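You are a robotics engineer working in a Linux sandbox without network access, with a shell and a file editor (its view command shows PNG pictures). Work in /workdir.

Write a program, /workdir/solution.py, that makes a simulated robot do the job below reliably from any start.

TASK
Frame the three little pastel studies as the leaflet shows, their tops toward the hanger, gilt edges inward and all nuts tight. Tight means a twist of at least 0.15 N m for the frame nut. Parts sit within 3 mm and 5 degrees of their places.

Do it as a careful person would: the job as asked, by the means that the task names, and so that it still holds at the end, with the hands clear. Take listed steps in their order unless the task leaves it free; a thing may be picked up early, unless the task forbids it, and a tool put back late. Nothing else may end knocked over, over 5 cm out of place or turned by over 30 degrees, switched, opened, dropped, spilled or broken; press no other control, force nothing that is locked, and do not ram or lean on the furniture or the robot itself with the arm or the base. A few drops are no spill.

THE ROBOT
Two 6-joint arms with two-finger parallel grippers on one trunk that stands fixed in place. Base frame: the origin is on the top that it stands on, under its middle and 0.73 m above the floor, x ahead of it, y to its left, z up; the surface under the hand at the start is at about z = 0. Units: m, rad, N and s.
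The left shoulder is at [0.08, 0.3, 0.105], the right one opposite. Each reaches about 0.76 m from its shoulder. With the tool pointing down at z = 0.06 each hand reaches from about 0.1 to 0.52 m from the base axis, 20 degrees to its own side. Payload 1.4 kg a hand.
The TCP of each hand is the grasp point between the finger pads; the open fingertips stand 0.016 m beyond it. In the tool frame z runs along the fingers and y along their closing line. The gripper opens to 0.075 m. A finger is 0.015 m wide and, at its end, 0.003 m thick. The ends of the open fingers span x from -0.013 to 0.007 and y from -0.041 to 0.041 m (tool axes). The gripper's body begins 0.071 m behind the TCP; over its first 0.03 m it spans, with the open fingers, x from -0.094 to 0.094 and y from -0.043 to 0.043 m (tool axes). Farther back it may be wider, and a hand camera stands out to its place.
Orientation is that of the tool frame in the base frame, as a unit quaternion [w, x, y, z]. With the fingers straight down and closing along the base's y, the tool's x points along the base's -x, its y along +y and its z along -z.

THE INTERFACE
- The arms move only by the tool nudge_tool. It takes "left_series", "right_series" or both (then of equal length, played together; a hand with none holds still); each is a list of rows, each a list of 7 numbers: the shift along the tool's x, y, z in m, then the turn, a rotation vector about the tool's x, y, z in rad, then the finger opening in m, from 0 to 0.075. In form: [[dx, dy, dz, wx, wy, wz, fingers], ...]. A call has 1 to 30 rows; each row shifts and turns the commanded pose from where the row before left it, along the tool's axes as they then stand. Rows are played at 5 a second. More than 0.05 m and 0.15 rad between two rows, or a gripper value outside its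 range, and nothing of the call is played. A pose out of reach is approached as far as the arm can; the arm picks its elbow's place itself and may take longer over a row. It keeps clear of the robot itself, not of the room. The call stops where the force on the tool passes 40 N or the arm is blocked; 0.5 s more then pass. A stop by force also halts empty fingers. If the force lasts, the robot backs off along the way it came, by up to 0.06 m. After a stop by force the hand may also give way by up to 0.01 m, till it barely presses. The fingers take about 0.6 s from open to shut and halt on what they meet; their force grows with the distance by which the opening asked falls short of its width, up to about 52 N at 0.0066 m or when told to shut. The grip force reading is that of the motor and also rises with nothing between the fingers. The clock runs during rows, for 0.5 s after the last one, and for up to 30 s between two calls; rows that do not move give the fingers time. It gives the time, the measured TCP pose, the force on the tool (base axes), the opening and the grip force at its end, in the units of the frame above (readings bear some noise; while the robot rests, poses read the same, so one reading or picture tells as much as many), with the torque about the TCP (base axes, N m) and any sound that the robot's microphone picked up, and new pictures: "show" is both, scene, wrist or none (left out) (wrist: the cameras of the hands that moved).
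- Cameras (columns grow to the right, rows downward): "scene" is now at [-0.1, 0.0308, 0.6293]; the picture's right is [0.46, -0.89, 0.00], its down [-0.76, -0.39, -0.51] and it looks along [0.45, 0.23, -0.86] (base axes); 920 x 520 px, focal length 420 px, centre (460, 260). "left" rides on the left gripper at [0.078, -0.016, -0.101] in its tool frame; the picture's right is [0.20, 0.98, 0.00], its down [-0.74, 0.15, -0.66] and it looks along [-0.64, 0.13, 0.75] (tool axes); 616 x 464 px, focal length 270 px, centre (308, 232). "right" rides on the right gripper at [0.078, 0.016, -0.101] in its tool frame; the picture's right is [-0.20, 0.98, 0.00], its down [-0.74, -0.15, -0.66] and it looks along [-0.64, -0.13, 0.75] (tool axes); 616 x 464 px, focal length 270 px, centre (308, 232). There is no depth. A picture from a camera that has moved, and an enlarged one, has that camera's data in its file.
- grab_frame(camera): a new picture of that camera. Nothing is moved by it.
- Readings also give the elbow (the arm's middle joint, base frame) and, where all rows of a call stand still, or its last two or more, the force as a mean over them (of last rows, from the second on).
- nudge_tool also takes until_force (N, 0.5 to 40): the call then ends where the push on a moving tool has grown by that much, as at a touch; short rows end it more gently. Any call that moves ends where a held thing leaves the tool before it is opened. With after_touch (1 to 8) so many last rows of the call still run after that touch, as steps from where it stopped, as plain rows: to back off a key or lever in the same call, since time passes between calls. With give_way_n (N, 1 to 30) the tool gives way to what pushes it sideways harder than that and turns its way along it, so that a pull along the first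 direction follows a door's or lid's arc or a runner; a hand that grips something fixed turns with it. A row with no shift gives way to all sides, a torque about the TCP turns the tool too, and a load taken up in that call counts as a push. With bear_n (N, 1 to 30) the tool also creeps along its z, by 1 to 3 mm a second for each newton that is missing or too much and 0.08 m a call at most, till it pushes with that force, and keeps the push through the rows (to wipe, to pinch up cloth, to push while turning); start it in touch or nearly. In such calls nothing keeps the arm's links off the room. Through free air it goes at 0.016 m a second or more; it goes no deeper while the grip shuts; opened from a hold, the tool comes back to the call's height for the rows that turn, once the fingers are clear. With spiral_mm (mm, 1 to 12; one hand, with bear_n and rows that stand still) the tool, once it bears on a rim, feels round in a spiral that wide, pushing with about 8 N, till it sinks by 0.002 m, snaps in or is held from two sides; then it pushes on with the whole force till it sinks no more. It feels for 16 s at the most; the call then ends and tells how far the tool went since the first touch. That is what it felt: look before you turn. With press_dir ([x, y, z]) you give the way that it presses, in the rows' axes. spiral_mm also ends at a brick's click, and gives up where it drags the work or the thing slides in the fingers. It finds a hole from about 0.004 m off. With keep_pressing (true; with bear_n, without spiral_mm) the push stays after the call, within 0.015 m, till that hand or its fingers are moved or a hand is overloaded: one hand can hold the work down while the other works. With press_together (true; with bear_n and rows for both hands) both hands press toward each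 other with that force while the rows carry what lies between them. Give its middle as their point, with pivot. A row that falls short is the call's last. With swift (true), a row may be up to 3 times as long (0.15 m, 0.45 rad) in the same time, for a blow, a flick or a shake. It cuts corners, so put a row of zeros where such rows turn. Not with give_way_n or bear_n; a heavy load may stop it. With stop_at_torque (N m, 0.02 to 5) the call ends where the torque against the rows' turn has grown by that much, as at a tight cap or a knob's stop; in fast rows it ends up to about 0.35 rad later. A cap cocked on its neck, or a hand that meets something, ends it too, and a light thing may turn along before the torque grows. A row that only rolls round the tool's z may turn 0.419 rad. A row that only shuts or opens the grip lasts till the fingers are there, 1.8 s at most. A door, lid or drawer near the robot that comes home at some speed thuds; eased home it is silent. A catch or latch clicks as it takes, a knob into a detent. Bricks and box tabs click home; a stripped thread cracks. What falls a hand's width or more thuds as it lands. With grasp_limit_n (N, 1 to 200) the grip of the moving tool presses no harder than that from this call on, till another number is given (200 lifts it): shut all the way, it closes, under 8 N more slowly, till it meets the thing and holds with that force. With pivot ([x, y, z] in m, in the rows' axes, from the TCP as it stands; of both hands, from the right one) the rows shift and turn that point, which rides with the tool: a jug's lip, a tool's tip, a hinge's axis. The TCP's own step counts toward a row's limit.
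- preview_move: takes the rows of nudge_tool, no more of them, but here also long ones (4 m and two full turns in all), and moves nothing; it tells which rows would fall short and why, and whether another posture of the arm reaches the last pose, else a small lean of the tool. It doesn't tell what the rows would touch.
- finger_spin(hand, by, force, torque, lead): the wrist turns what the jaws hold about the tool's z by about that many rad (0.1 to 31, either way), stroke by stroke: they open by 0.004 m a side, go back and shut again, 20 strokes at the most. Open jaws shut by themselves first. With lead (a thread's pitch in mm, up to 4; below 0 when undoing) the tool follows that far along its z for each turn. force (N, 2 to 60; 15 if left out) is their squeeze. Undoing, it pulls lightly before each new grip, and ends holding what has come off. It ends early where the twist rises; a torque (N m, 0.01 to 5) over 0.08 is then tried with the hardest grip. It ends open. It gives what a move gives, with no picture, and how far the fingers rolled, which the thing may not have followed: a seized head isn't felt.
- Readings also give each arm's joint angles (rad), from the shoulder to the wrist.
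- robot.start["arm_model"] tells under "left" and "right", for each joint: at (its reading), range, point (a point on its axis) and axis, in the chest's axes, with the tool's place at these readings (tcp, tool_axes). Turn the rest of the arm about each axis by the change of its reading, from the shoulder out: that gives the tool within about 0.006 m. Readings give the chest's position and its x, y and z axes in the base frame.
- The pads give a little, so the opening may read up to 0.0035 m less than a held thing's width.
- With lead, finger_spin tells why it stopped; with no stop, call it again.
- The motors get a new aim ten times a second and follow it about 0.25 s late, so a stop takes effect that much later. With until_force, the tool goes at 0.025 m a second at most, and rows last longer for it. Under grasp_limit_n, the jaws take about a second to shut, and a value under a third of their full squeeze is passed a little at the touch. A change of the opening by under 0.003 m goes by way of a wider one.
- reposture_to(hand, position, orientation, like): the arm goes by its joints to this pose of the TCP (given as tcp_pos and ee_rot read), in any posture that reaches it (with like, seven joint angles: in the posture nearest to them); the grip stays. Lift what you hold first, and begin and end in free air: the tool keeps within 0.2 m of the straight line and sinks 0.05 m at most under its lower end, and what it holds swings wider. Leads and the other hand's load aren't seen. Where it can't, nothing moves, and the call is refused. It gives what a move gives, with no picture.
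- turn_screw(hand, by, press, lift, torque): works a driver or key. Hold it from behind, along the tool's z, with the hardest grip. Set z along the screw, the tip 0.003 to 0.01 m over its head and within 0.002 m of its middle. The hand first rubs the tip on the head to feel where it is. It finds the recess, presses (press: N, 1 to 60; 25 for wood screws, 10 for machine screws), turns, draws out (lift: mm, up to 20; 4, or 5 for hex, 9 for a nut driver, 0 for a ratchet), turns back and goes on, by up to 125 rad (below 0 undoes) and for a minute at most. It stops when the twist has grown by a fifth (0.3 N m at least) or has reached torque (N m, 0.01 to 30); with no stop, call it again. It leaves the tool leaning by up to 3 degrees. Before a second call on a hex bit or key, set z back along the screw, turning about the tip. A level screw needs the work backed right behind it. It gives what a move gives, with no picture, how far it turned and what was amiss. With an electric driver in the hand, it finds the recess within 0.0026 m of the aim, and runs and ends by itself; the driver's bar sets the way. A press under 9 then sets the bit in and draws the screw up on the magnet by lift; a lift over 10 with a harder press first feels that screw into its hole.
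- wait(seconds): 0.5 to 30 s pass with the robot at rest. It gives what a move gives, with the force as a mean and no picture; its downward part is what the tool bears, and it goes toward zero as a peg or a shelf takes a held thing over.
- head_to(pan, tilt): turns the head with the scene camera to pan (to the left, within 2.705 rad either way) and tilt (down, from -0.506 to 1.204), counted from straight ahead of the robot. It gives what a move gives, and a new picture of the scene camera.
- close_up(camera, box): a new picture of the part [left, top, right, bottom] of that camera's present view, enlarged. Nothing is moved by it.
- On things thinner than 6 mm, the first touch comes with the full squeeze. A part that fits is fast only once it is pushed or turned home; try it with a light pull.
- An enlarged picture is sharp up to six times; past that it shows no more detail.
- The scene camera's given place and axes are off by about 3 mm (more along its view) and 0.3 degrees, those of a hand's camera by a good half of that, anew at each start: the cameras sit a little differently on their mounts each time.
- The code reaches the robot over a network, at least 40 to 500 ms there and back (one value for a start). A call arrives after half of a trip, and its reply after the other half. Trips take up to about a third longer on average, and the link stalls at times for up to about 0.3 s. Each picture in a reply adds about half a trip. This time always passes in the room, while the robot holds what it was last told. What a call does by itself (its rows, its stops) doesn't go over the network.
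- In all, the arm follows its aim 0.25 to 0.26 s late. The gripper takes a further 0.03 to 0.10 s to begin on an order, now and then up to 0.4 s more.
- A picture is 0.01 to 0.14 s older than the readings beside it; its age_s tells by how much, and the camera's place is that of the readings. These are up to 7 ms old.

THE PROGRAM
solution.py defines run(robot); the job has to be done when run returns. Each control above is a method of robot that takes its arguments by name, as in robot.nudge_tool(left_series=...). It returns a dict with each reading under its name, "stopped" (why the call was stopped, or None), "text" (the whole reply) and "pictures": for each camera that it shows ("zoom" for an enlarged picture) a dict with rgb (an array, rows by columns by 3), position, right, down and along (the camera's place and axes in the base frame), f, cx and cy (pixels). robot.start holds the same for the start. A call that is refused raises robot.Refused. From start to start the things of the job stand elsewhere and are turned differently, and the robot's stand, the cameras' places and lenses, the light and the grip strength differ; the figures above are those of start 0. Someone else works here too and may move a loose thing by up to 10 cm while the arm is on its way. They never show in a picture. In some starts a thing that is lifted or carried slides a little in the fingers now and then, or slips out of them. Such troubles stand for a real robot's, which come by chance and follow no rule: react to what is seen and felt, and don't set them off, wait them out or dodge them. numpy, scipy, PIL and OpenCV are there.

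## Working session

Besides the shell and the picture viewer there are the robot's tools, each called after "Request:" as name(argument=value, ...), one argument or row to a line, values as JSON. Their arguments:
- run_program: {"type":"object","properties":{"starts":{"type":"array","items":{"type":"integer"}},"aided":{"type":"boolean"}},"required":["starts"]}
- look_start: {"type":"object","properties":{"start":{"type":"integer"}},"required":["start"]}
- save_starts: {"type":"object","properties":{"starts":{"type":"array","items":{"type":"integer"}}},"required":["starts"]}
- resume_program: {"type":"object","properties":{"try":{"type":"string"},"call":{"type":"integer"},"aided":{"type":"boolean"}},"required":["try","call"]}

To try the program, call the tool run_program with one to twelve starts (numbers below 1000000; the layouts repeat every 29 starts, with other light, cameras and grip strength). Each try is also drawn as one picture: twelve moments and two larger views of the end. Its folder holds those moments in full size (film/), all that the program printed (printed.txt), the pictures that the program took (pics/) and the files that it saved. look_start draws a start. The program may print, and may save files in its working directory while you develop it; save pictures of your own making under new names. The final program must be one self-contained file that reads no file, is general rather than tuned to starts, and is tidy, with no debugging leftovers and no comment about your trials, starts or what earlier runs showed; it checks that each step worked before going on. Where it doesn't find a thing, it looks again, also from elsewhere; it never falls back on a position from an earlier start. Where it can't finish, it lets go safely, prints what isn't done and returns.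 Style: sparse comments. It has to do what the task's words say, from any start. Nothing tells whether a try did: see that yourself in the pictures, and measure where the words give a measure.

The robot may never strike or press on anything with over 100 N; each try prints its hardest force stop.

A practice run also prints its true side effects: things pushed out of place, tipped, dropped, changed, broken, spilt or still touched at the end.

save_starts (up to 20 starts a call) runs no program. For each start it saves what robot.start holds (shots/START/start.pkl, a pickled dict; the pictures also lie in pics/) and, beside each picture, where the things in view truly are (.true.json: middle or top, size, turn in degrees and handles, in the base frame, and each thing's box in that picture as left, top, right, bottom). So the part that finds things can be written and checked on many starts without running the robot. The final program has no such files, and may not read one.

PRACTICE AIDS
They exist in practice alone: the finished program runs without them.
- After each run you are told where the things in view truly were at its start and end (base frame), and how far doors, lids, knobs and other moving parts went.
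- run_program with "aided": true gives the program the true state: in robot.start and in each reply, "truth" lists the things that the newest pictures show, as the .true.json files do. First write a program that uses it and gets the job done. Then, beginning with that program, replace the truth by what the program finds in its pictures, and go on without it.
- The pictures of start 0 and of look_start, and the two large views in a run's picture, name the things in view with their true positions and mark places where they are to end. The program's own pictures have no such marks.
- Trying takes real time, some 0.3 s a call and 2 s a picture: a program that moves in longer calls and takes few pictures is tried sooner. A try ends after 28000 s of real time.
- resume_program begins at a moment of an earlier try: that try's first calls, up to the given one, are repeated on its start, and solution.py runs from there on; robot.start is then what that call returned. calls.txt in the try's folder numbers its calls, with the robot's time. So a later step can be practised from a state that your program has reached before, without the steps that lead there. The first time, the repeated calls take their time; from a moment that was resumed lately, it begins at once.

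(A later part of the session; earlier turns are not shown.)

```bash
cd /workdir; ls; wc -l src/* dev/*; cat solution.py; cat dev/dbg.py
```

```text
dev
pics
runs
shots
solution.py
src
start0
    103 src/a_geom.py
    214 src/b_shapes.py
    216 src/c_fit.py
     77 src/d_arm.py
     71 src/e_room.py
    122 src/f_find.py
    162 src/g_hand.py
    116 src/h_bench.py
    294 src/i_plan.py
    283 src/j_job.py
      0 dev/__pycache__
     10 dev/ana.py
     86 dev/dbg.py
     16 dev/fake.py
     46 dev/kin.py
      2 dev/lg.sh
     32 dev/lib.py
     17 dev/mont.py
     29 dev/mv.py
      8 dev/off.py
      9 dev/surv.py
     25 dev/t_a.py
     16 dev/t_b.py
     32 dev/t_c.py
     31 dev/t_d.py
     17 dev/t_e.py
     17 dev/t_f.py
     23 dev/t_find.py
     18 dev/t_g.py
     41 dev/t_glz.py
     25 dev/t_plan.py
     26 dev/vis.py
   2184 total
import sys; sys.path.insert(0,'/workdir/dev')
from dbg import *
def run(robot):
    robot=begin(robot); job=resume(robot,('021_start6',184),('013_start14',153),('013_start0',124))
    steps(job,10,2)
"""dev hooks: logging, overlays, checkpoints"""
import lib
from lib import *
import os, copyreg
LOG=open('log.txt','w')
def log(*a): print(*a,file=LOG,flush=True)
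lib.log=log
class Spy:
    def __init__(s,robot): s.r=robot; s.start=robot.start; s.Refused=robot.Refused; s.n=0; s.truth=robot.start.get('truth'); s.last=None; s.pics=0
    def __getattr__(s,name):
        def call(**kw):
            r=getattr(s.r,name)(**kw); s.n+=1; s.last=r; s.pics+=len(r.get('pictures') or {})
            if r.get('truth'): s.truth=r['truth']
            extra=[l for l in r['text'].split('\n') if l.strip() and not l.startswith(('left_','right_','clock','chest','head','left joints','right joints'))]
            if name not in('grab_frame','close_up') and (r['stopped'] or extra): log('   #%d'%s.n,name,'stopped=',r['stopped'],' / '.join(extra)[:400])
            return r
        return call
SPY=[None]
_fit=lib.fit
def fit2(views,fitted,bodies,priors,reach,tries=0):
    before={b:b.local.copy() for b in priors}
    cov=_fit(views,fitted,bodies,priors,reach,tries)
    if sys._getframe(1).f_code.co_name=='search': return cov
    n=SPY[0].n
    log(' fit#%d %s reach %.0f'%(n,sys._getframe(1).f_code.co_name,reach*1e3),' '.join('%s:%.2f/%d'%(b.name[:1]+b.name.split()[-1][:3],b.support,b.seen) for b in fitted if b.seen>8))
    if len(priors)<6:
        for k,b in enumerate(priors):
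            log('     ',b.name,'moved',fd(gap(b.pose@inv(b.local)@before[b],b.pose)),'sd',fd(np.sqrt(np.diag(cov))[6*k:6*k+6]),fmt(b.pose))
    for k,v in enumerate(views):
        Image.fromarray(draw(v,fitted,bodies,1.5 if v.rgb.shape[1]<700 else 1)).save('f%03d_%d.jpg'%(n,k),quality=88)
    return cov
import sys
lib.fit=fit2
SHAPES={s.name:s for s in (BACK,STUDY,GLAZING,NUT,LEAFLET,REST,LONG_SPACER,SHORT_SPACER,LONG_MOULDING,SHORT_MOULDING)}
class P(pickle.Pickler):
    def persistent_id(s,o):
        if isinstance(o,Shape): return o.name
        if isinstance(o,Spy): return 'robot'
def checkpoint(job,tag):
    P(open('ck_%03d.pkl'%SPY[0].n,'wb')).dump(job); log('CHECKPOINT',SPY[0].n,tag,'t=%.0f'%(SPY[0].last or {}).get('clock',0),'pics',SPY[0].pics)
def restore(path,robot):
    class U(pickle.Unpickler):
        def persistent_load(s,i): return robot if i=='robot' else SHAPES[i]
    robot.n=int(path.split('ck_')[1][:-4])
    return U(open(path,'rb')).load()
def begin(robot):
    SPY[0]=Spy(robot); return SPY[0]
def truth(*names):
    log('  truth',[(t['name'][-12:],t['centre'],t['yaw'],t['tilt']) for t in SPY[0].truth or [] if any(n in t['name'] for n in names)])
lib.truth=truth
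MOVES=open('moves.txt','w')
_play=Hand.play
def play2(self,path,opening=None,**kw):
    a0,q0=self.aim,self.q
    r=_play(self,path,opening,**kw)
    prev=path[-2] if len(path)>1 else a0
    print(json.dumps(dict(n=SPY[0].n,a0=list(a0),q0=list(q0),prev=list(prev),a=list(self.aim),q=list(self.q),f=list(self.force),t=list(self.torque),w=self.width,step=kw.get('step',0.035),by=sys._getframe(2).f_code.co_name+'/'+sys._getframe(3).f_code.co_name)),file=MOVES,flush=True)
    return r
Hand.play=play2
import traceback
def steps(job,n,until=None):
    for k in range(n):
        open_=[s for s in job.slots if not s.part]
        if not open_ or until is not None and open_[0].stage>until: break
        try: job.next_step()
        except Trouble as t:
            log('TROUBLE',t); log(traceback.format_exc()[-600:]); checkpoint(job,'trouble'); return
        checkpoint(job,'step')
def measure(job,tag):
    b=job.bench; h=b.hand; cal=h.calibration
    pic=b.robot.grab_frame(camera='left')['pictures']['left']; v=b.wrist_view(pic)
    q0=h.chain.joints(camera_pose(pic)@inv(h.lens))[0]
    h.body.pose=cal.pose(q0); J=cal.slopes(q0)[:,:6]; D=loose(2*MM,0.5*DEG)+J@np.diag(np.array([.5,2,2,3,1,1])*DEG)**2@J.T
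    ps=[p for p in b.parts if not p.rides(h.body)]
    fit([v],ps,b.known(),{h.body:D},35*MM,6000)
    q=cal.solve(h.pose)[0]
    sup=sum(p.support*p.seen for p in ps)/sum(p.seen for p in ps)
    log('M',tag,'q',(q0/DEG).round(1),'true-read',((q-q0)/DEG).round(2),fd(gap(cal.pose(q0),h.pose)),'sup %.2f'%sup,'F',h.force,h.torque); h.body.pose=cal.pose(h.q)
def resume(robot,*paths):
    q=np.array(robot.start['left_joint angles'])[JOINTS]
    for p in paths:
        job=restore('/workdir/runs/%s/ck_%03d.pkl'%p,robot)
        if norm(job.hand.q-q)<0.004: log('resumed',p); return job
    raise Exception('no checkpoint')
def mm(v): return (np.asarray(v)*1000).round(1).tolist()
lib.mm=mmwc: dev/__pycache__: Is a directory
```

```bash
cd /workdir; cat src/a_geom.py src/b_shapes.py
```

```text
"""Frames three pastel studies with the left arm, guided by the scene and hand cameras."""
import functools
import itertools

import cv2
import numpy as np
from scipy.linalg import block_diag
from scipy.spatial import ConvexHull
from scipy.spatial.transform import Rotation

MM = 0.001
DEG = np.pi / 180
UP = np.array([0.0, 0.0, 1.0])


# ---------------------------------------------------------------- rigid motions

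def turn(v):
    return cv2.Rodrigues(np.array(v, float))[0]


def turn_of(R):
    return Rotation.from_matrix(R).as_rotvec()


def about_z(a):
    return turn([0, 0, a])


def frame(R=None, p=None):
    M = np.eye(4)
    if R is not None:
        M[:3, :3] = R
    if p is not None:
        M[:3, 3] = p
    return M


def inv(M):
    return frame(M[:3, :3].T, -M[:3, :3].T @ M[:3, 3])


def carry(M, X):
    return np.asarray(X, float) @ M[:3, :3].T + M[:3, 3]


def square(R):
    U, _, V = np.linalg.svd(R)
    return U @ V


def flat(x, y, z, yaw=0.0):
    return frame(about_z(yaw), [x, y, z])


def yaw_of(M):
    return np.arctan2(M[1, 0] - M[0, 1], M[0, 0] + M[1, 1])


def lean_of(M):
    return np.arccos(np.clip(M[2, 2], -1, 1))


def wrap(a):
    return (a + np.pi) % (2 * np.pi) - np.pi


def moved(M, d):
    """M shifted by d[:3] and turned about its own origin by d[3:], in base axes."""
    d = np.asarray(d, float)
    return frame(turn(d[3:]) @ M[:3, :3] if len(d) > 3 else M[:3, :3], M[:3, 3] + d[:3])


def gap(A, B):
    """The d for which moved(A, d) is B."""
    return np.r_[B[:3, 3] - A[:3, 3], turn_of(B[:3, :3] @ A[:3, :3].T)]


def raised(M, h):
    M = np.array(M)
    M[..., 2, 3] += h
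    return M


def swung(M, v, centre):
    """M turned by the rotation vector v about the point centre."""
    R = turn(v)
    return frame(R, centre - R @ centre) @ M


def between(A, B, step=0.015):
    """Poses along the straight way from A to B, without A."""
    d = gap(A, B)
    count = int(max(norm(d[:3]), norm(d[3:]) * 0.15) / step) + 1
    return np.array([moved(A, d * (k + 1) / count) for k in range(count)])


def norm(v):
    return np.linalg.norm(v, axis=-1)


def unit(v):
    return v / np.maximum(norm(v), 1e-12)[..., None]
# ---------------------------------------------------------------- shapes of the parts

BRIGHT = np.array([0.33, 0.34, 0.33])
YELLOW = np.array([0.55, 0.3, -0.85])
ANY = np.zeros(3)


class Solid:
    """A convex lump, for sight lines and clearances."""

    def __init__(self, corners):
        self.corners = np.array(corners, float)
        planes = ConvexHull(self.corners).equations
        self.planes = planes[np.unique(planes.round(5), axis=0, return_index=True)[1]]

    def hides(self, eye, X, slack=-0.3 * MM):
        n, d = self.planes[:, :3], self.planes[:, 3] - slack
        a, b = eye @ n.T + d, X @ n.T + d
        t = a / np.where(np.abs(a - b) < 1e-12, 1e-12, a - b)
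        enter = np.where((a > 0) & (b <= 0), t, 0).max(1)
        leave = np.where((a <= 0) & (b > 0), t, 1).min(1)
        return (enter < leave) & ~((a > 0) & (b > 0)).any(1)

    def distance(self, X):
        return (X @ self.planes[:, :3].T + self.planes[:, 3]).max(-1)


def block(x, y, z):
    return Solid([[a * MM, b * MM, c * MM] for a in x for b in y for c in z])


def post(x, y, r, z, sides=8):
    return Solid([[(x + r * np.cos(a)) * MM, (y + r * np.sin(a)) * MM, c * MM]
                  for a in np.arange(sides) * 2 * np.pi / sides for c in z])


class Shape:
    """Solids and edge samples in mm; the origin is the middle of the underside."""

    def __init__(self, name, length, width, height):
        self.name = name
        self.size = np.array([length, width, height]) * MM
        self.solids, self.rows, self.holes = [], [], np.zeros((0, 3))

    def sample(self, p, along, inward, colour, span, faces=(0, 0, 0, 0, 0, 0), weight=1.0, flank=0.0):
        self.rows.append(np.r_[np.array(p) * MM, along, inward, colour, faces, span * MM, weight, flank * MM])

    def line(self, a, b, inward, colour, **more):
        a, b = np.array(a, float), np.array(b, float)
        n = max(2, int(norm(b - a) / (3 if norm(b - a) < 40 else 5)))
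        for k in range(n):
            self.sample(a + (b - a) * (k + 1) / (n + 1), unit(b - a), inward, colour, norm(b - a) / n, **more)

    def rectangle(self, x, y, z, colour, **more):
        for k, s in enumerate((1, -1)):
            self.line([x[0], y[k], z], [x[1], y[k], z], [0, s, 0], colour, **more)
            self.line([x[k], y[0], z], [x[k], y[1], z], [s, 0, 0], colour, **more)

    def circle(self, x, y, z, r, colour, face=0, n=16, **more):
        for a in np.arange(n) * 2 * np.pi / n:
            out = np.array([np.cos(a), np.sin(a), 0])
            faces = np.r_[out, UP * face] if face else np.zeros(6)
            self.sample([x, y, z] + r * out, np.cross(UP, out), -out - UP * face, colour,
                        2 * np.pi * r / n, faces=faces, **more)

    def outline(self, x, y, z, colour, skip=None, **more):
        """The edges of a block, counted only where they bound its silhouette."""
        span, axes = np.array([x, y, z], float), np.eye(3)
        for k in range(3):
            i, j = (k + 1) % 3, (k + 2) % 3
            for u in (0, 1):
                for v in (0, 1):
                    a, b = np.zeros(3), np.zeros(3)
                    a[k], b[k] = span[k]
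                    a[i] = b[i] = span[i, u]
                    a[j] = b[j] = span[j, v]
                    if skip is None or not skip(*(a + b) / 2):
                        n1, n2 = axes[i] * (2 * u - 1), axes[j] * (2 * v - 1)
                        self.line(a, b, -n1 - n2, colour, faces=np.r_[n1, n2], **more)

    def rod(self, x, y, r, z, **more):
        """An upright cylinder, whose two flanks move with the viewer."""
        for flank in both(r):
            self.line([x, y, z[0]], [x, y, z[1]], [0, 0, 0], ANY, flank=flank, **more)

    def bore(self, places, z, r=3.2):
        self.holes = np.array([[x, y, 0] for x, y in places]) * MM
        for x, y in places:
            self.circle(x, y, z, r, -BRIGHT, weight=2.0)

    def done(self):
        rows = np.array(self.rows)
        self.p, self.along, self.inward, self.colour, self.n1, self.n2 = np.split(rows[:, :18], 6, axis=1)
        self.span, self.weight, self.flank = rows[:, 18:].T
        self.corners = np.vstack([s.corners for s in self.solids]) if self.solids else self.p
        return self


def both(v):
    return -v, v


MAT = 9 * MM
BOARD, POCKET_DEPTH, STUD_TOP, THREAD_END, PIN_TOP = 12, 3, 60, 41, 26
STUDS = [(x, y) for x in both(125) for y in both(68)]
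PINS = [(x, y) for x in both(125) for y in both(35)]
POCKETS = {'pear': -74, 'birch': 0, 'hill': 74}


def make_back():
    s = Shape('back', 270, 156, BOARD)
    s.solids = [block(both(135), both(78), (0, BOARD - POCKET_DEPTH))]
    s.solids += [post(x, y, 2.4, (BOARD, STUD_TOP), 6) for x, y in STUDS]
    s.solids += [post(x, y, 2.4, (BOARD, PIN_TOP), 6) for x, y in PINS]
    s.solids += [post(0, -90, 12, (0, 6))]
    s.circle(0, -90, 4, 12, YELLOW)
    for x, y in STUDS:
        s.rod(x, y, 2.5, (BOARD + 2, STUD_TOP - 2))
    s.rectangle(both(135), both(78), BOARD, BRIGHT)
    for x in POCKETS.values():
        s.rectangle((x - 26.7, x + 26.7), both(43.2), BOARD, -BRIGHT, weight=0.7)
    return s.done()


def make_study():
    s = Shape('study', 52, 85, 15)
    s.solids = [block(both(26), both(42.5), (0, 15))]
    s.rectangle(both(26), both(42.5), 15, ANY)
    s.outline(both(26), both(42.5), (0, 15), ANY, skip=lambda x, y, z: z > 14, weight=0.7)
    return s.done()


def make_spacer(name, length, hole):
    s = Shape(name, length, 20, 18)
    s.solids = [block(both(length / 2), both(10), (0, 18))]
    s.rectangle(both(length / 2), both(10), 18, BRIGHT)
    s.bore([(x, 0) for x in both(hole)], 18)
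    return s.done()


def make_moulding(name, length, hole, lap):
    """lap is the height range of the halved ends; the gilt strip lies toward +y."""
    s = Shape(name, length, 28, 14)
    mid = length / 2 - 29
    s.solids = [block(both(mid), both(14), (0, 14)), block(both(length / 2), both(14), lap)]
    s.outline(both(mid), both(14), (0, 14), -BRIGHT, skip=lambda x, y, z: abs(x) > 1 or y > 0 and z > 13)
    for ends in ((-length / 2, -mid), (mid, length / 2)):
        s.outline(ends, both(14), lap, -BRIGHT, skip=lambda x, y, z: abs(x) < mid + 1)
    s.rectangle(both(mid), (9, 14), 14, YELLOW, weight=1.5)
    s.bore([(x, 0) for x in both(hole)], lap[1])
    return s.done()


def make_glazing():
    s = Shape('glazing', 270, 156, 3)
    s.solids = [block(both(135), both(78), (0, 3))]
    for x, y in STUDS:
        s.circle(x, y, 3, 6, BRIGHT, n=24, weight=2.0)
    s.bore(STUDS, 3)
    return s.done()


def make_nut():
    s = Shape('nut', 24, 24, 14)
    s.solids = [post(0, 0, 11.3, (4, 14), 12), post(0, 0, 8, (0, 4))]
    s.circle(0, 0, 13.6, 11.7, YELLOW, face=1, n=32)
    s.circle(0, 0, 4, 11.7, YELLOW, face=-1, n=32)
    s.bore([(0, 0)], 14, 3.4)
    return s.done()


def make_leaflet():
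    """The origin is the middle of the foot; the sheet leans back toward -y."""
    s = Shape('leaflet', 420, 152, 263)
    s.solids = [Solid([[x * MM, y * MM, z * MM] for x in both(210) for y, z in ((0, 0), (-152, 0), (-152, 263))])]
    s.line([-210, 0, 0], [210, 0, 0], [0, -0.5, 0.87], BRIGHT, weight=0.3)
    s.line([-210, -152, 263], [210, -152, 263], [0, 0.5, -0.87], BRIGHT, weight=0.3)
    for x in both(210):
        s.line([x, 0, 0], [x, -152, 263], [-np.sign(x), 0, 0], BRIGHT, weight=0.3)
    return s.done()


def make_rest():
    s = Shape('rest', 160, 70, 26)
    s.solids = [block(both(80), both(35), (0, 26))]
    s.rectangle(both(80), both(35), 26, ANY)
    return s.done()


BACK, STUDY, GLAZING, NUT = make_back(), make_study(), make_glazing(), make_nut()
LEAFLET, REST = make_leaflet(), make_rest()
LONG_SPACER = make_spacer('long spacer', 270, 125)
SHORT_SPACER = make_spacer('short spacer', 114, 35)
LONG_MOULDING = make_moulding('long moulding', 278, 125, (0, 7))
SHORT_MOULDING = make_moulding('short moulding', 164, 68, (7, 14))

PALM = block((-84, -4), both(45), (-92, -66))
LENS = Solid([np.array([0.085, -0.0175, -0.109]) + 0.016 * (a * np.array([0.2, 0.98, 0])
              + b * np.array([-0.74, 0.15, -0.66]) + 0.6 * c * np.array([-0.64, 0.13, 0.75]))
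              for a in both(1) for b in both(1) for c in both(1)])
STRUT = Solid([[x * MM, (y + dy) * MM, (z + dz) * MM] for x, y, z in ((-20, 0, -135), (82, -17, -120))
               for dy in both(7) for dz in both(7)])


WRIST = post(-44, 0, 36, (-200, -92))


def fingers(opening):
    """Two wedges and their slides, in the tool's frame."""
    h = opening / MM / 2
    wedge = [(6, 0, 17), (-3, 0, 17), (6, 3, 17), (-3, 3, 17), (-14, 0, 2), (9, 0, -66), (-44, 0, -66),
             (-44, 0, -50), (9, 26, -50), (9, 26, -66), (-44, 26, -66)]
    solids = [Solid([[x * MM, s * (h + y) * MM, z * MM] for x, y, z in wedge]) for s in both(1)]
    return solids + [block((-44, 9), (h - 38, h + 26), (-76, -63)), block((-92, -40), (-h - 26, 38 - h), (-76, -63))]
```

```bash
cd /workdir; cat src/j_job.py
```

```text
# ---------------------------------------------------------------- the job

SLIDE = np.diag([5 * MM, 0.4 * MM, 4 * MM, 0.3 * DEG, 4 * DEG, 0.3 * DEG]) ** 2
SEARCH = np.array([[x, y, 0] for x, y in ((0, 0), (0, 0), (0, 0), (1, 0), (-1, 0), (0, 1), (0, -1), (0, 0))]) * MM

SWAY = np.array([[0, 0, 0], [1, 0, 0], [-1, 0, 0], [0, 1, 0], [0, -1, 0], [0.7, 0.7, 0], [-0.7, -0.7, 0],
                 [0.7, -0.7, 0], [-0.7, 0.7, 0], [0, 0, 0]])


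class Job:
    def __init__(self, robot):
        self.bench = Bench(robot)
        self.hand, self.plan, self.slots = self.bench.hand, Planner(self.bench), make_slots()

    def travel(self, goal, opening=None):
        hand = self.hand
        hand.trim = np.zeros(6)
        wide = hand.width if self.bench.held else max(hand.width, opening or 0)
        path = self.plan.route(hand.calibration.joints(goal), wide)
        steps = [15 * MM] + [(22 if self.bench.held else 35) * MM] * (len(path) - 2) + [10 * MM]
        hand.must(path, opening, step=steps, still=3)

    def warm_up(self):
        """A few looks from safely high up, to learn the arm's errors."""
        hand = self.hand
        for yaw, pitch, reach in ((0, 0, 0.3), (-80, 0, 0.27), (0, 25, 0.45), (80, 0, 0.35)):
            spot = np.r_[hand.chain.foot[:2] + reach * np.array([0.97, -0.24]), 0.125]
            q = hand.calibration.joints(frame(spin(2, yaw * DEG) @ spin(1, -pitch * DEG) @ DOWN, spot))
            hand.must([q], still=3)
            self.bench.look()

    def reach_for(self, part, grip, load):
        """Brings the open fingers round part, which rides on load or is it."""
        bench, hand = self.bench, self.hand
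        opening = self.plan.opening_for(bench.relief(part), part.pose @ grip.taken, part.shape)
        if not opening:
            raise Trouble(f'no room for the fingers at the {part.name}')
        self.travel(part.pose @ grip.taken @ BACK_OFF, opening)
        bench.study(load, lying(2 * MM, 1 * DEG))
        if part.support < 0.55:
            raise Trouble(f'the {part.name} is not where it was')
        goal = part.pose @ grip.taken
        hand.go(between(hand.pose, raised(goal, 4 * MM)), step=10 * MM)
        hand.settle(goal, PAD[None], 1.2 * MM, 4 * MM, 5)
        log('around', part.name, fd(gap(goal, hand.pose)))

    def take(self, part, grip, load=None):
        """Shuts the fingers on part; load is what then comes along."""
        bench, hand, load = self.bench, self.hand, load or part
        self.reach_for(part, grip, load)
        hand.grip(0)
        log('grip', part.name, hand.width, fd(gap(part.pose @ grip.held, hand.pose)))
        if abs(hand.width - girth(part.shape) + 1 * MM) > 4 * MM:
            raise Trouble(f'missed the {part.name}')
        if part is load:
            bench.study(part, lying(1.5 * MM, 1 * DEG, 0.2 * MM, 0.1 * DEG))
        load.attach(hand.body)
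        bench.held, self.hold = load, load.local

    def let_go(self, part, spare=7 * MM):
        """Opens the fingers and draws them out."""
        bench, hand = self.bench, self.hand
        if bench.held:
            bench.held.attach(None)
            bench.held = None
        hand.grip(girth(part.shape) + spare)
        hand.go(between(hand.pose, hand.pose @ BACK_OFF), step=12 * MM)

    def slide(self, load, part, grip, end):
        """Holds part and leads load over the mat to end."""
        bench, hand = self.bench, self.hand
        self.take(part, grip, load)
        load.attach(None)
        hold = inv(part.pose) @ hand.pose
        for _ in range(8):
            load.pose = flat(*load.pose[:2, 3], MAT, yaw_of(load.pose))
            left = gap(load.pose, end)
            way = norm(left[:2]) + abs(left[5]) * load.shape.size[0] / 2
            log('sliding', load.name, fmt(load.pose), 'left', fd(left), hand.force, hand.torque, hand.width)
            if way < (5 if load is bench.back else 12) * MM:
                break
            leg = moved(load.pose, left * min(1, (0.05 if load is bench.back else 0.15) / way))
            before, aims = hand.pose, [M @ inv(load.pose) @ hand.pose for M in between(load.pose, leg)]
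            hand.go([raised(M, (part.pose @ hold)[2, 3] - M[2, 3]) for M in aims], step=8 * MM)
            load.pose = hand.pose @ inv(before) @ load.pose
            load.pose = flat(*load.pose[:2, 3], MAT, yaw_of(load.pose))
            bench.study(load, lying(3 * MM, 3 * DEG))
            if load.support < 0.55 or abs(hand.width - girth(part.shape)) > 5 * MM:
                raise Trouble(f'the {load.name} did not follow')
        self.let_go(part)
        bench.study(load, lying(2 * MM, 1.5 * DEG))

    def inspect(self, slot):
        """Measures the held part against the back with both cameras; the part may have slid in the fingers."""
        bench, part, back = self.bench, self.bench.held, self.bench.back
        spots = np.vstack([carry(part.pose, part.shape.corners), carry(back.pose @ slot.poses[0], part.shape.corners)])
        views = [bench.wrist_view(), bench.zoom(spots)]
        part.local = self.hold
        support, _ = bench.look({back: lying(2 * MM, 0.7 * DEG), part: loose(0.4 * MM, 0.25 * DEG)}, views)
        if support < 0.65:
            raise Trouble('lost sight of the frame')
        if part.support < 0.85:
            kept, agreed, part.local = part.local, part.support, self.hold
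            bench.refit(part, in_axes(self.hand.pose, SLIDE), views, 20 * MM)
            log('slip?', fd(gap(self.hold, part.local)), agreed, part.support)
            if part.support > agreed + 0.05:
                self.hold = part.local
            else:
                part.local, part.support = kept, agreed
        if part.support < 0.6:
            raise Trouble(f'lost sight of the {part.name} in the hand')

    def hand_for(self, place, height=0.0):
        """The hand's pose that has the held part that high over the pose place on the back."""
        return raised(self.bench.back.pose @ place, height) @ inv(self.bench.held.local)

    def offsets(self, place, height=0.0):
        """How far the held part's marks are from there."""
        part = self.bench.held
        marks = marks_of(part.shape)
        return carry(part.pose, marks) - carry(raised(self.bench.back.pose @ place, height), marks)

    def line_up(self, slot, place, height, tolerance):
        """From a little higher, brings the held part to that height over place."""
        hand, part = self.hand, self.bench.held
        for attempt in range(3):
            hand.settle(self.hand_for(place, height), carry(part.local, marks_of(part.shape)), tolerance,
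                        0 if attempt else 4 * MM, 5)
            before = self.offsets(place, height)
            if attempt and norm(surprise[:, :2]).max() < 1.5 * MM and norm(before[:, :2]).max() < 1.5 * tolerance:
                return
            self.inspect(slot)
            miss = self.offsets(place, height)
            surprise = miss - before
            log('lined up', mm(miss))
            if norm(miss[:, :2]).max() < tolerance and np.abs(miss[:, 2]).max() < 2 * MM:
                return

    def seat_study(self, slot, place):
        bench, hand, part = self.bench, self.hand, self.bench.held
        inward = np.sign(place[:3, 2] * [1, 1, 0])
        start = moved(place, -2 * MM * inward)
        self.line_up(slot, start, slot.entry + 3 * MM, 0.8 * MM)
        hand.go([self.hand_for(start, -1.5 * MM)], step=2 * MM)
        log('down', fd(gap(bench.back.pose @ place, part.pose)), hand.force)
        for push in (2.0, 3.5, 5.0):
            hand.go([self.hand_for(moved(place, push * MM * inward), -1.5 * MM)], step=1.5 * MM)
            reached = (inv(bench.back.pose) @ part.pose)[:3, 3] - place[:3, 3]
            log('slid', fd(gap(bench.back.pose @ place, part.pose)), hand.force)
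            if (reached * inward)[:2].min() > 0.3 * MM:
                break

    def engage(self, slot, place, entry):
        """Lowers the held part till its holes have taken the guides, whose tips it meets at the height entry."""
        bench, hand, part = self.bench, self.hand, self.bench.held
        for shift in SEARCH:
            aim = moved(place, shift)
            self.line_up(slot, aim, entry + 3 * MM, 0.6 * MM)
            for depth in (8 * MM, 11 * MM):
                hand.go([self.hand_for(aim, entry - depth)], step=2.5 * MM)
                log('   read', mm(self.offsets(place, entry)))
                if self.offsets(place, entry)[:, 2].max() < -5 * MM or self.offsets(place, entry)[:, 2].mean() > -1.5 * MM:
                    break
            self.inspect(slot)
            top = self.offsets(place, entry)[:, 2].max()
            log('   seen', mm(self.offsets(place, entry)))
            truth(part.name)
            if top < -3 * MM:
                return
            # It rests on a tip, which tells its depth along the head camera's line of sight.
            sight = unit(part.pose[:3, 3] - bench.head.pose[:3, 3])
            part.pose = moved(part.pose, sight / -sight[2] * np.clip(top + 0.5 * MM, -3 * MM, 3 * MM) * 0.7)
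            self.hold = part.local
            hand.go([self.hand_for(aim, entry + 8 * MM)], step=4 * MM)
            hand.trim = np.zeros(6)
        raise Trouble(f'the {part.name} does not go on')

    def shake_down(self, place, start, end, width):
        """Lowers the held part while swaying it to and fro across its guides."""
        heights = np.maximum(np.linspace(start, 3 * end - 2 * start, len(SWAY)), end)
        self.hand.go([self.hand_for(moved(place, width * way), z) for way, z in zip(SWAY, heights)], step=4 * MM)

    def thread(self, slot, place):
        hand = self.hand
        self.engage(slot, place, slot.entry)
        hand.trim = np.zeros(6)
        ledge = slot.entry - (STUD_TOP - THREAD_END) * MM
        for width in (2.5, 3.5, 2.5, 4.5) if ledge > 12 * MM else ():
            hand.settle(self.hand_for(place, ledge + 3 * MM), PAD[None], 1 * MM, 0, 2)
            self.shake_down(place, ledge + 2 * MM, ledge - 7 * MM, width * MM)
            log('   ledge read', mm(self.offsets(place, ledge)))
            self.inspect(slot)
            log('   ledge seen', mm(self.offsets(place, ledge)))
            if self.offsets(place, ledge)[:, 2].max() < -2.5 * MM:
                break
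        else:
            if ledge > 12 * MM:
                return
        for _ in range(4):
            height = self.offsets(place)[:, 2].mean()
            if height < 1.5 * MM:
                break
            self.shake_down(place, height, max(height - 14 * MM, -4 * MM), (2.5 if ledge < 12 * MM else 1) * MM)
            log('down', mm(self.offsets(place)), hand.force)

    def check_seat(self, slot, part, nominal):
        """Measures a part that was let go on its guides; returns how far its marks are from their places."""
        bench, marks = self.bench, marks_of(part.shape)
        part.parent, part.local = bench.back, nominal
        if part.shape is STUDY:
            doubt = loose(1.5 * MM, 2 * DEG)
        else:
            doubt = in_axes(part.pose, np.diag([0.6 * MM, 0.6 * MM, slot.entry / 4, 2 * DEG, 2 * DEG, 0.3 * DEG]) ** 2)
        views = [bench.wrist_view(), bench.zoom(carry(bench.back.pose, BACK.corners))]
        bench.look({bench.back: lying(2 * MM, 1 * DEG), part: loose(0.7 * MM, 0.3 * DEG)}, views)
        seated, agreed, part.local = part.local, part.support, nominal
        bench.refit(part, doubt, views, max(slot.entry * 0.7, 6 * MM))
        log('SEATED?', slot.name, mm(carry(part.local, marks) - carry(nominal, marks)), '%.2f/%.2f %d' % (agreed, part.support, part.seen))
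        truth(part.name)
        if part.shape is not STUDY and part.support < agreed + 0.03:
            part.local, part.support = seated, agreed
        if part.support < 0.6:
            raise Trouble(f'lost sight of the {part.name}')
        return carry(part.local, marks) - carry(nominal, marks)

    def press_home(self, part, nominal, hole):
        """Presses with shut fingers near a hole that hangs on its guide, rubbing to and fro."""
        bench, hand = self.bench, self.hand
        inward = -np.sign(hole) * [min(38 * MM, abs(hole[0])), 0, 0]
        spot = hole + inward + part.shape.size * UP
        poke = self.plan.poke(carry(part.pose, spot), part)
        self.travel(raised(poke, 14 * MM), 0)
        bench.look()
        hand.settle(raised(poke, 3 * MM), PAD[None], 1.5 * MM, 4 * MM, 4)
        depth = min(carry(part.local, spot)[2] - carry(nominal, spot)[2], 20 * MM) + 8 * MM
        heights = np.maximum(np.linspace(0, -2 * depth, len(SWAY)), -depth)
        hand.go([moved(raised(poke, z), 5 * MM * way) for way, z in zip(SWAY, heights)], step=5 * MM)
        hand.go([raised(poke, 20 * MM)], step=10 * MM, still=1)

    def place(self, slot, part, grip, place):
        bench, hand = self.bench, self.hand
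        self.take(part, grip)
        hand.go([raised(hand.pose, 12 * MM)], step=8 * MM)
        self.travel(self.hand_for(place, slot.entry + 12 * MM))
        self.inspect(slot)
        (self.seat_study if part.shape is STUDY else self.thread)(slot, place)
        self.let_go(part)
        nominal = min(slot.poses, key=lambda M: norm(gap(M, place)))
        for _ in range(5):
            miss = self.check_seat(slot, part, nominal)
            if miss[:, 2].max() < (1.6 if part.shape is STUDY else 2.2) * MM and norm(miss[:, :2]).max() < 2.2 * MM:
                slot.part, part.local = part, flat(*part.local[:2, 3], nominal[2, 3], yaw_of(part.local))
            if slot.part or part.shape is STUDY:
                return
            self.press_home(part, nominal, part.shape.holes[miss[:, 2].argmax()])

    def next_step(self):
        """Fills one of the slots that are due, or else makes that possible."""
        bench, plan = self.bench, self.plan
        slots = [slot for slot in self.slots if not slot.part]
        due = [slot for slot in slots if slot.stage == slots[0].stage]
        spare = [p for p in bench.parts[1:] if all(slot.part is not p for slot in self.slots)]
        ways = [(way, slot, part) for slot in due for part in spare if part.name == slot.name
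                for way in [plan.placing(slot, part)] if way]
        best = min(ways, key=lambda w: w[0][0], default=None)
        if not best or best[0][0] > 3:
            for part in spare:
                mine = [slot for slot in due if slot.name == part.name]
                if mine and part.shape is not GLAZING and plan.takeable(part).costs.min(initial=np.inf) > 2.5:
                    way = plan.fetching(part, mine)
                    if way:
                        log('PLAN fetch', part.name, fmt(part.pose), fmt(way[2]), fmt(way[1].taken))
                        return self.slide(part, *way)
        if best:
            (cost, grip, place), slot, part = best
            log('PLAN place', slot.name, cost, fmt(grip.taken), fmt(place))
            return self.place(slot, part, grip, place)
        handles = [slot.part for slot in self.slots if slot.part and slot.shape in (LONG_SPACER, LONG_MOULDING, SHORT_MOULDING)]
        way = plan.shifting(slots, spare, handles)
        if not way:
            raise Trouble(f'no way to bring the {due[0].name} to its place')
        log('PLAN shift', fmt(bench.back.pose), fmt(way[2]), way[0].name, fmt(way[0].local), fmt(way[1].taken))
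        self.slide(bench.back, *way)
```

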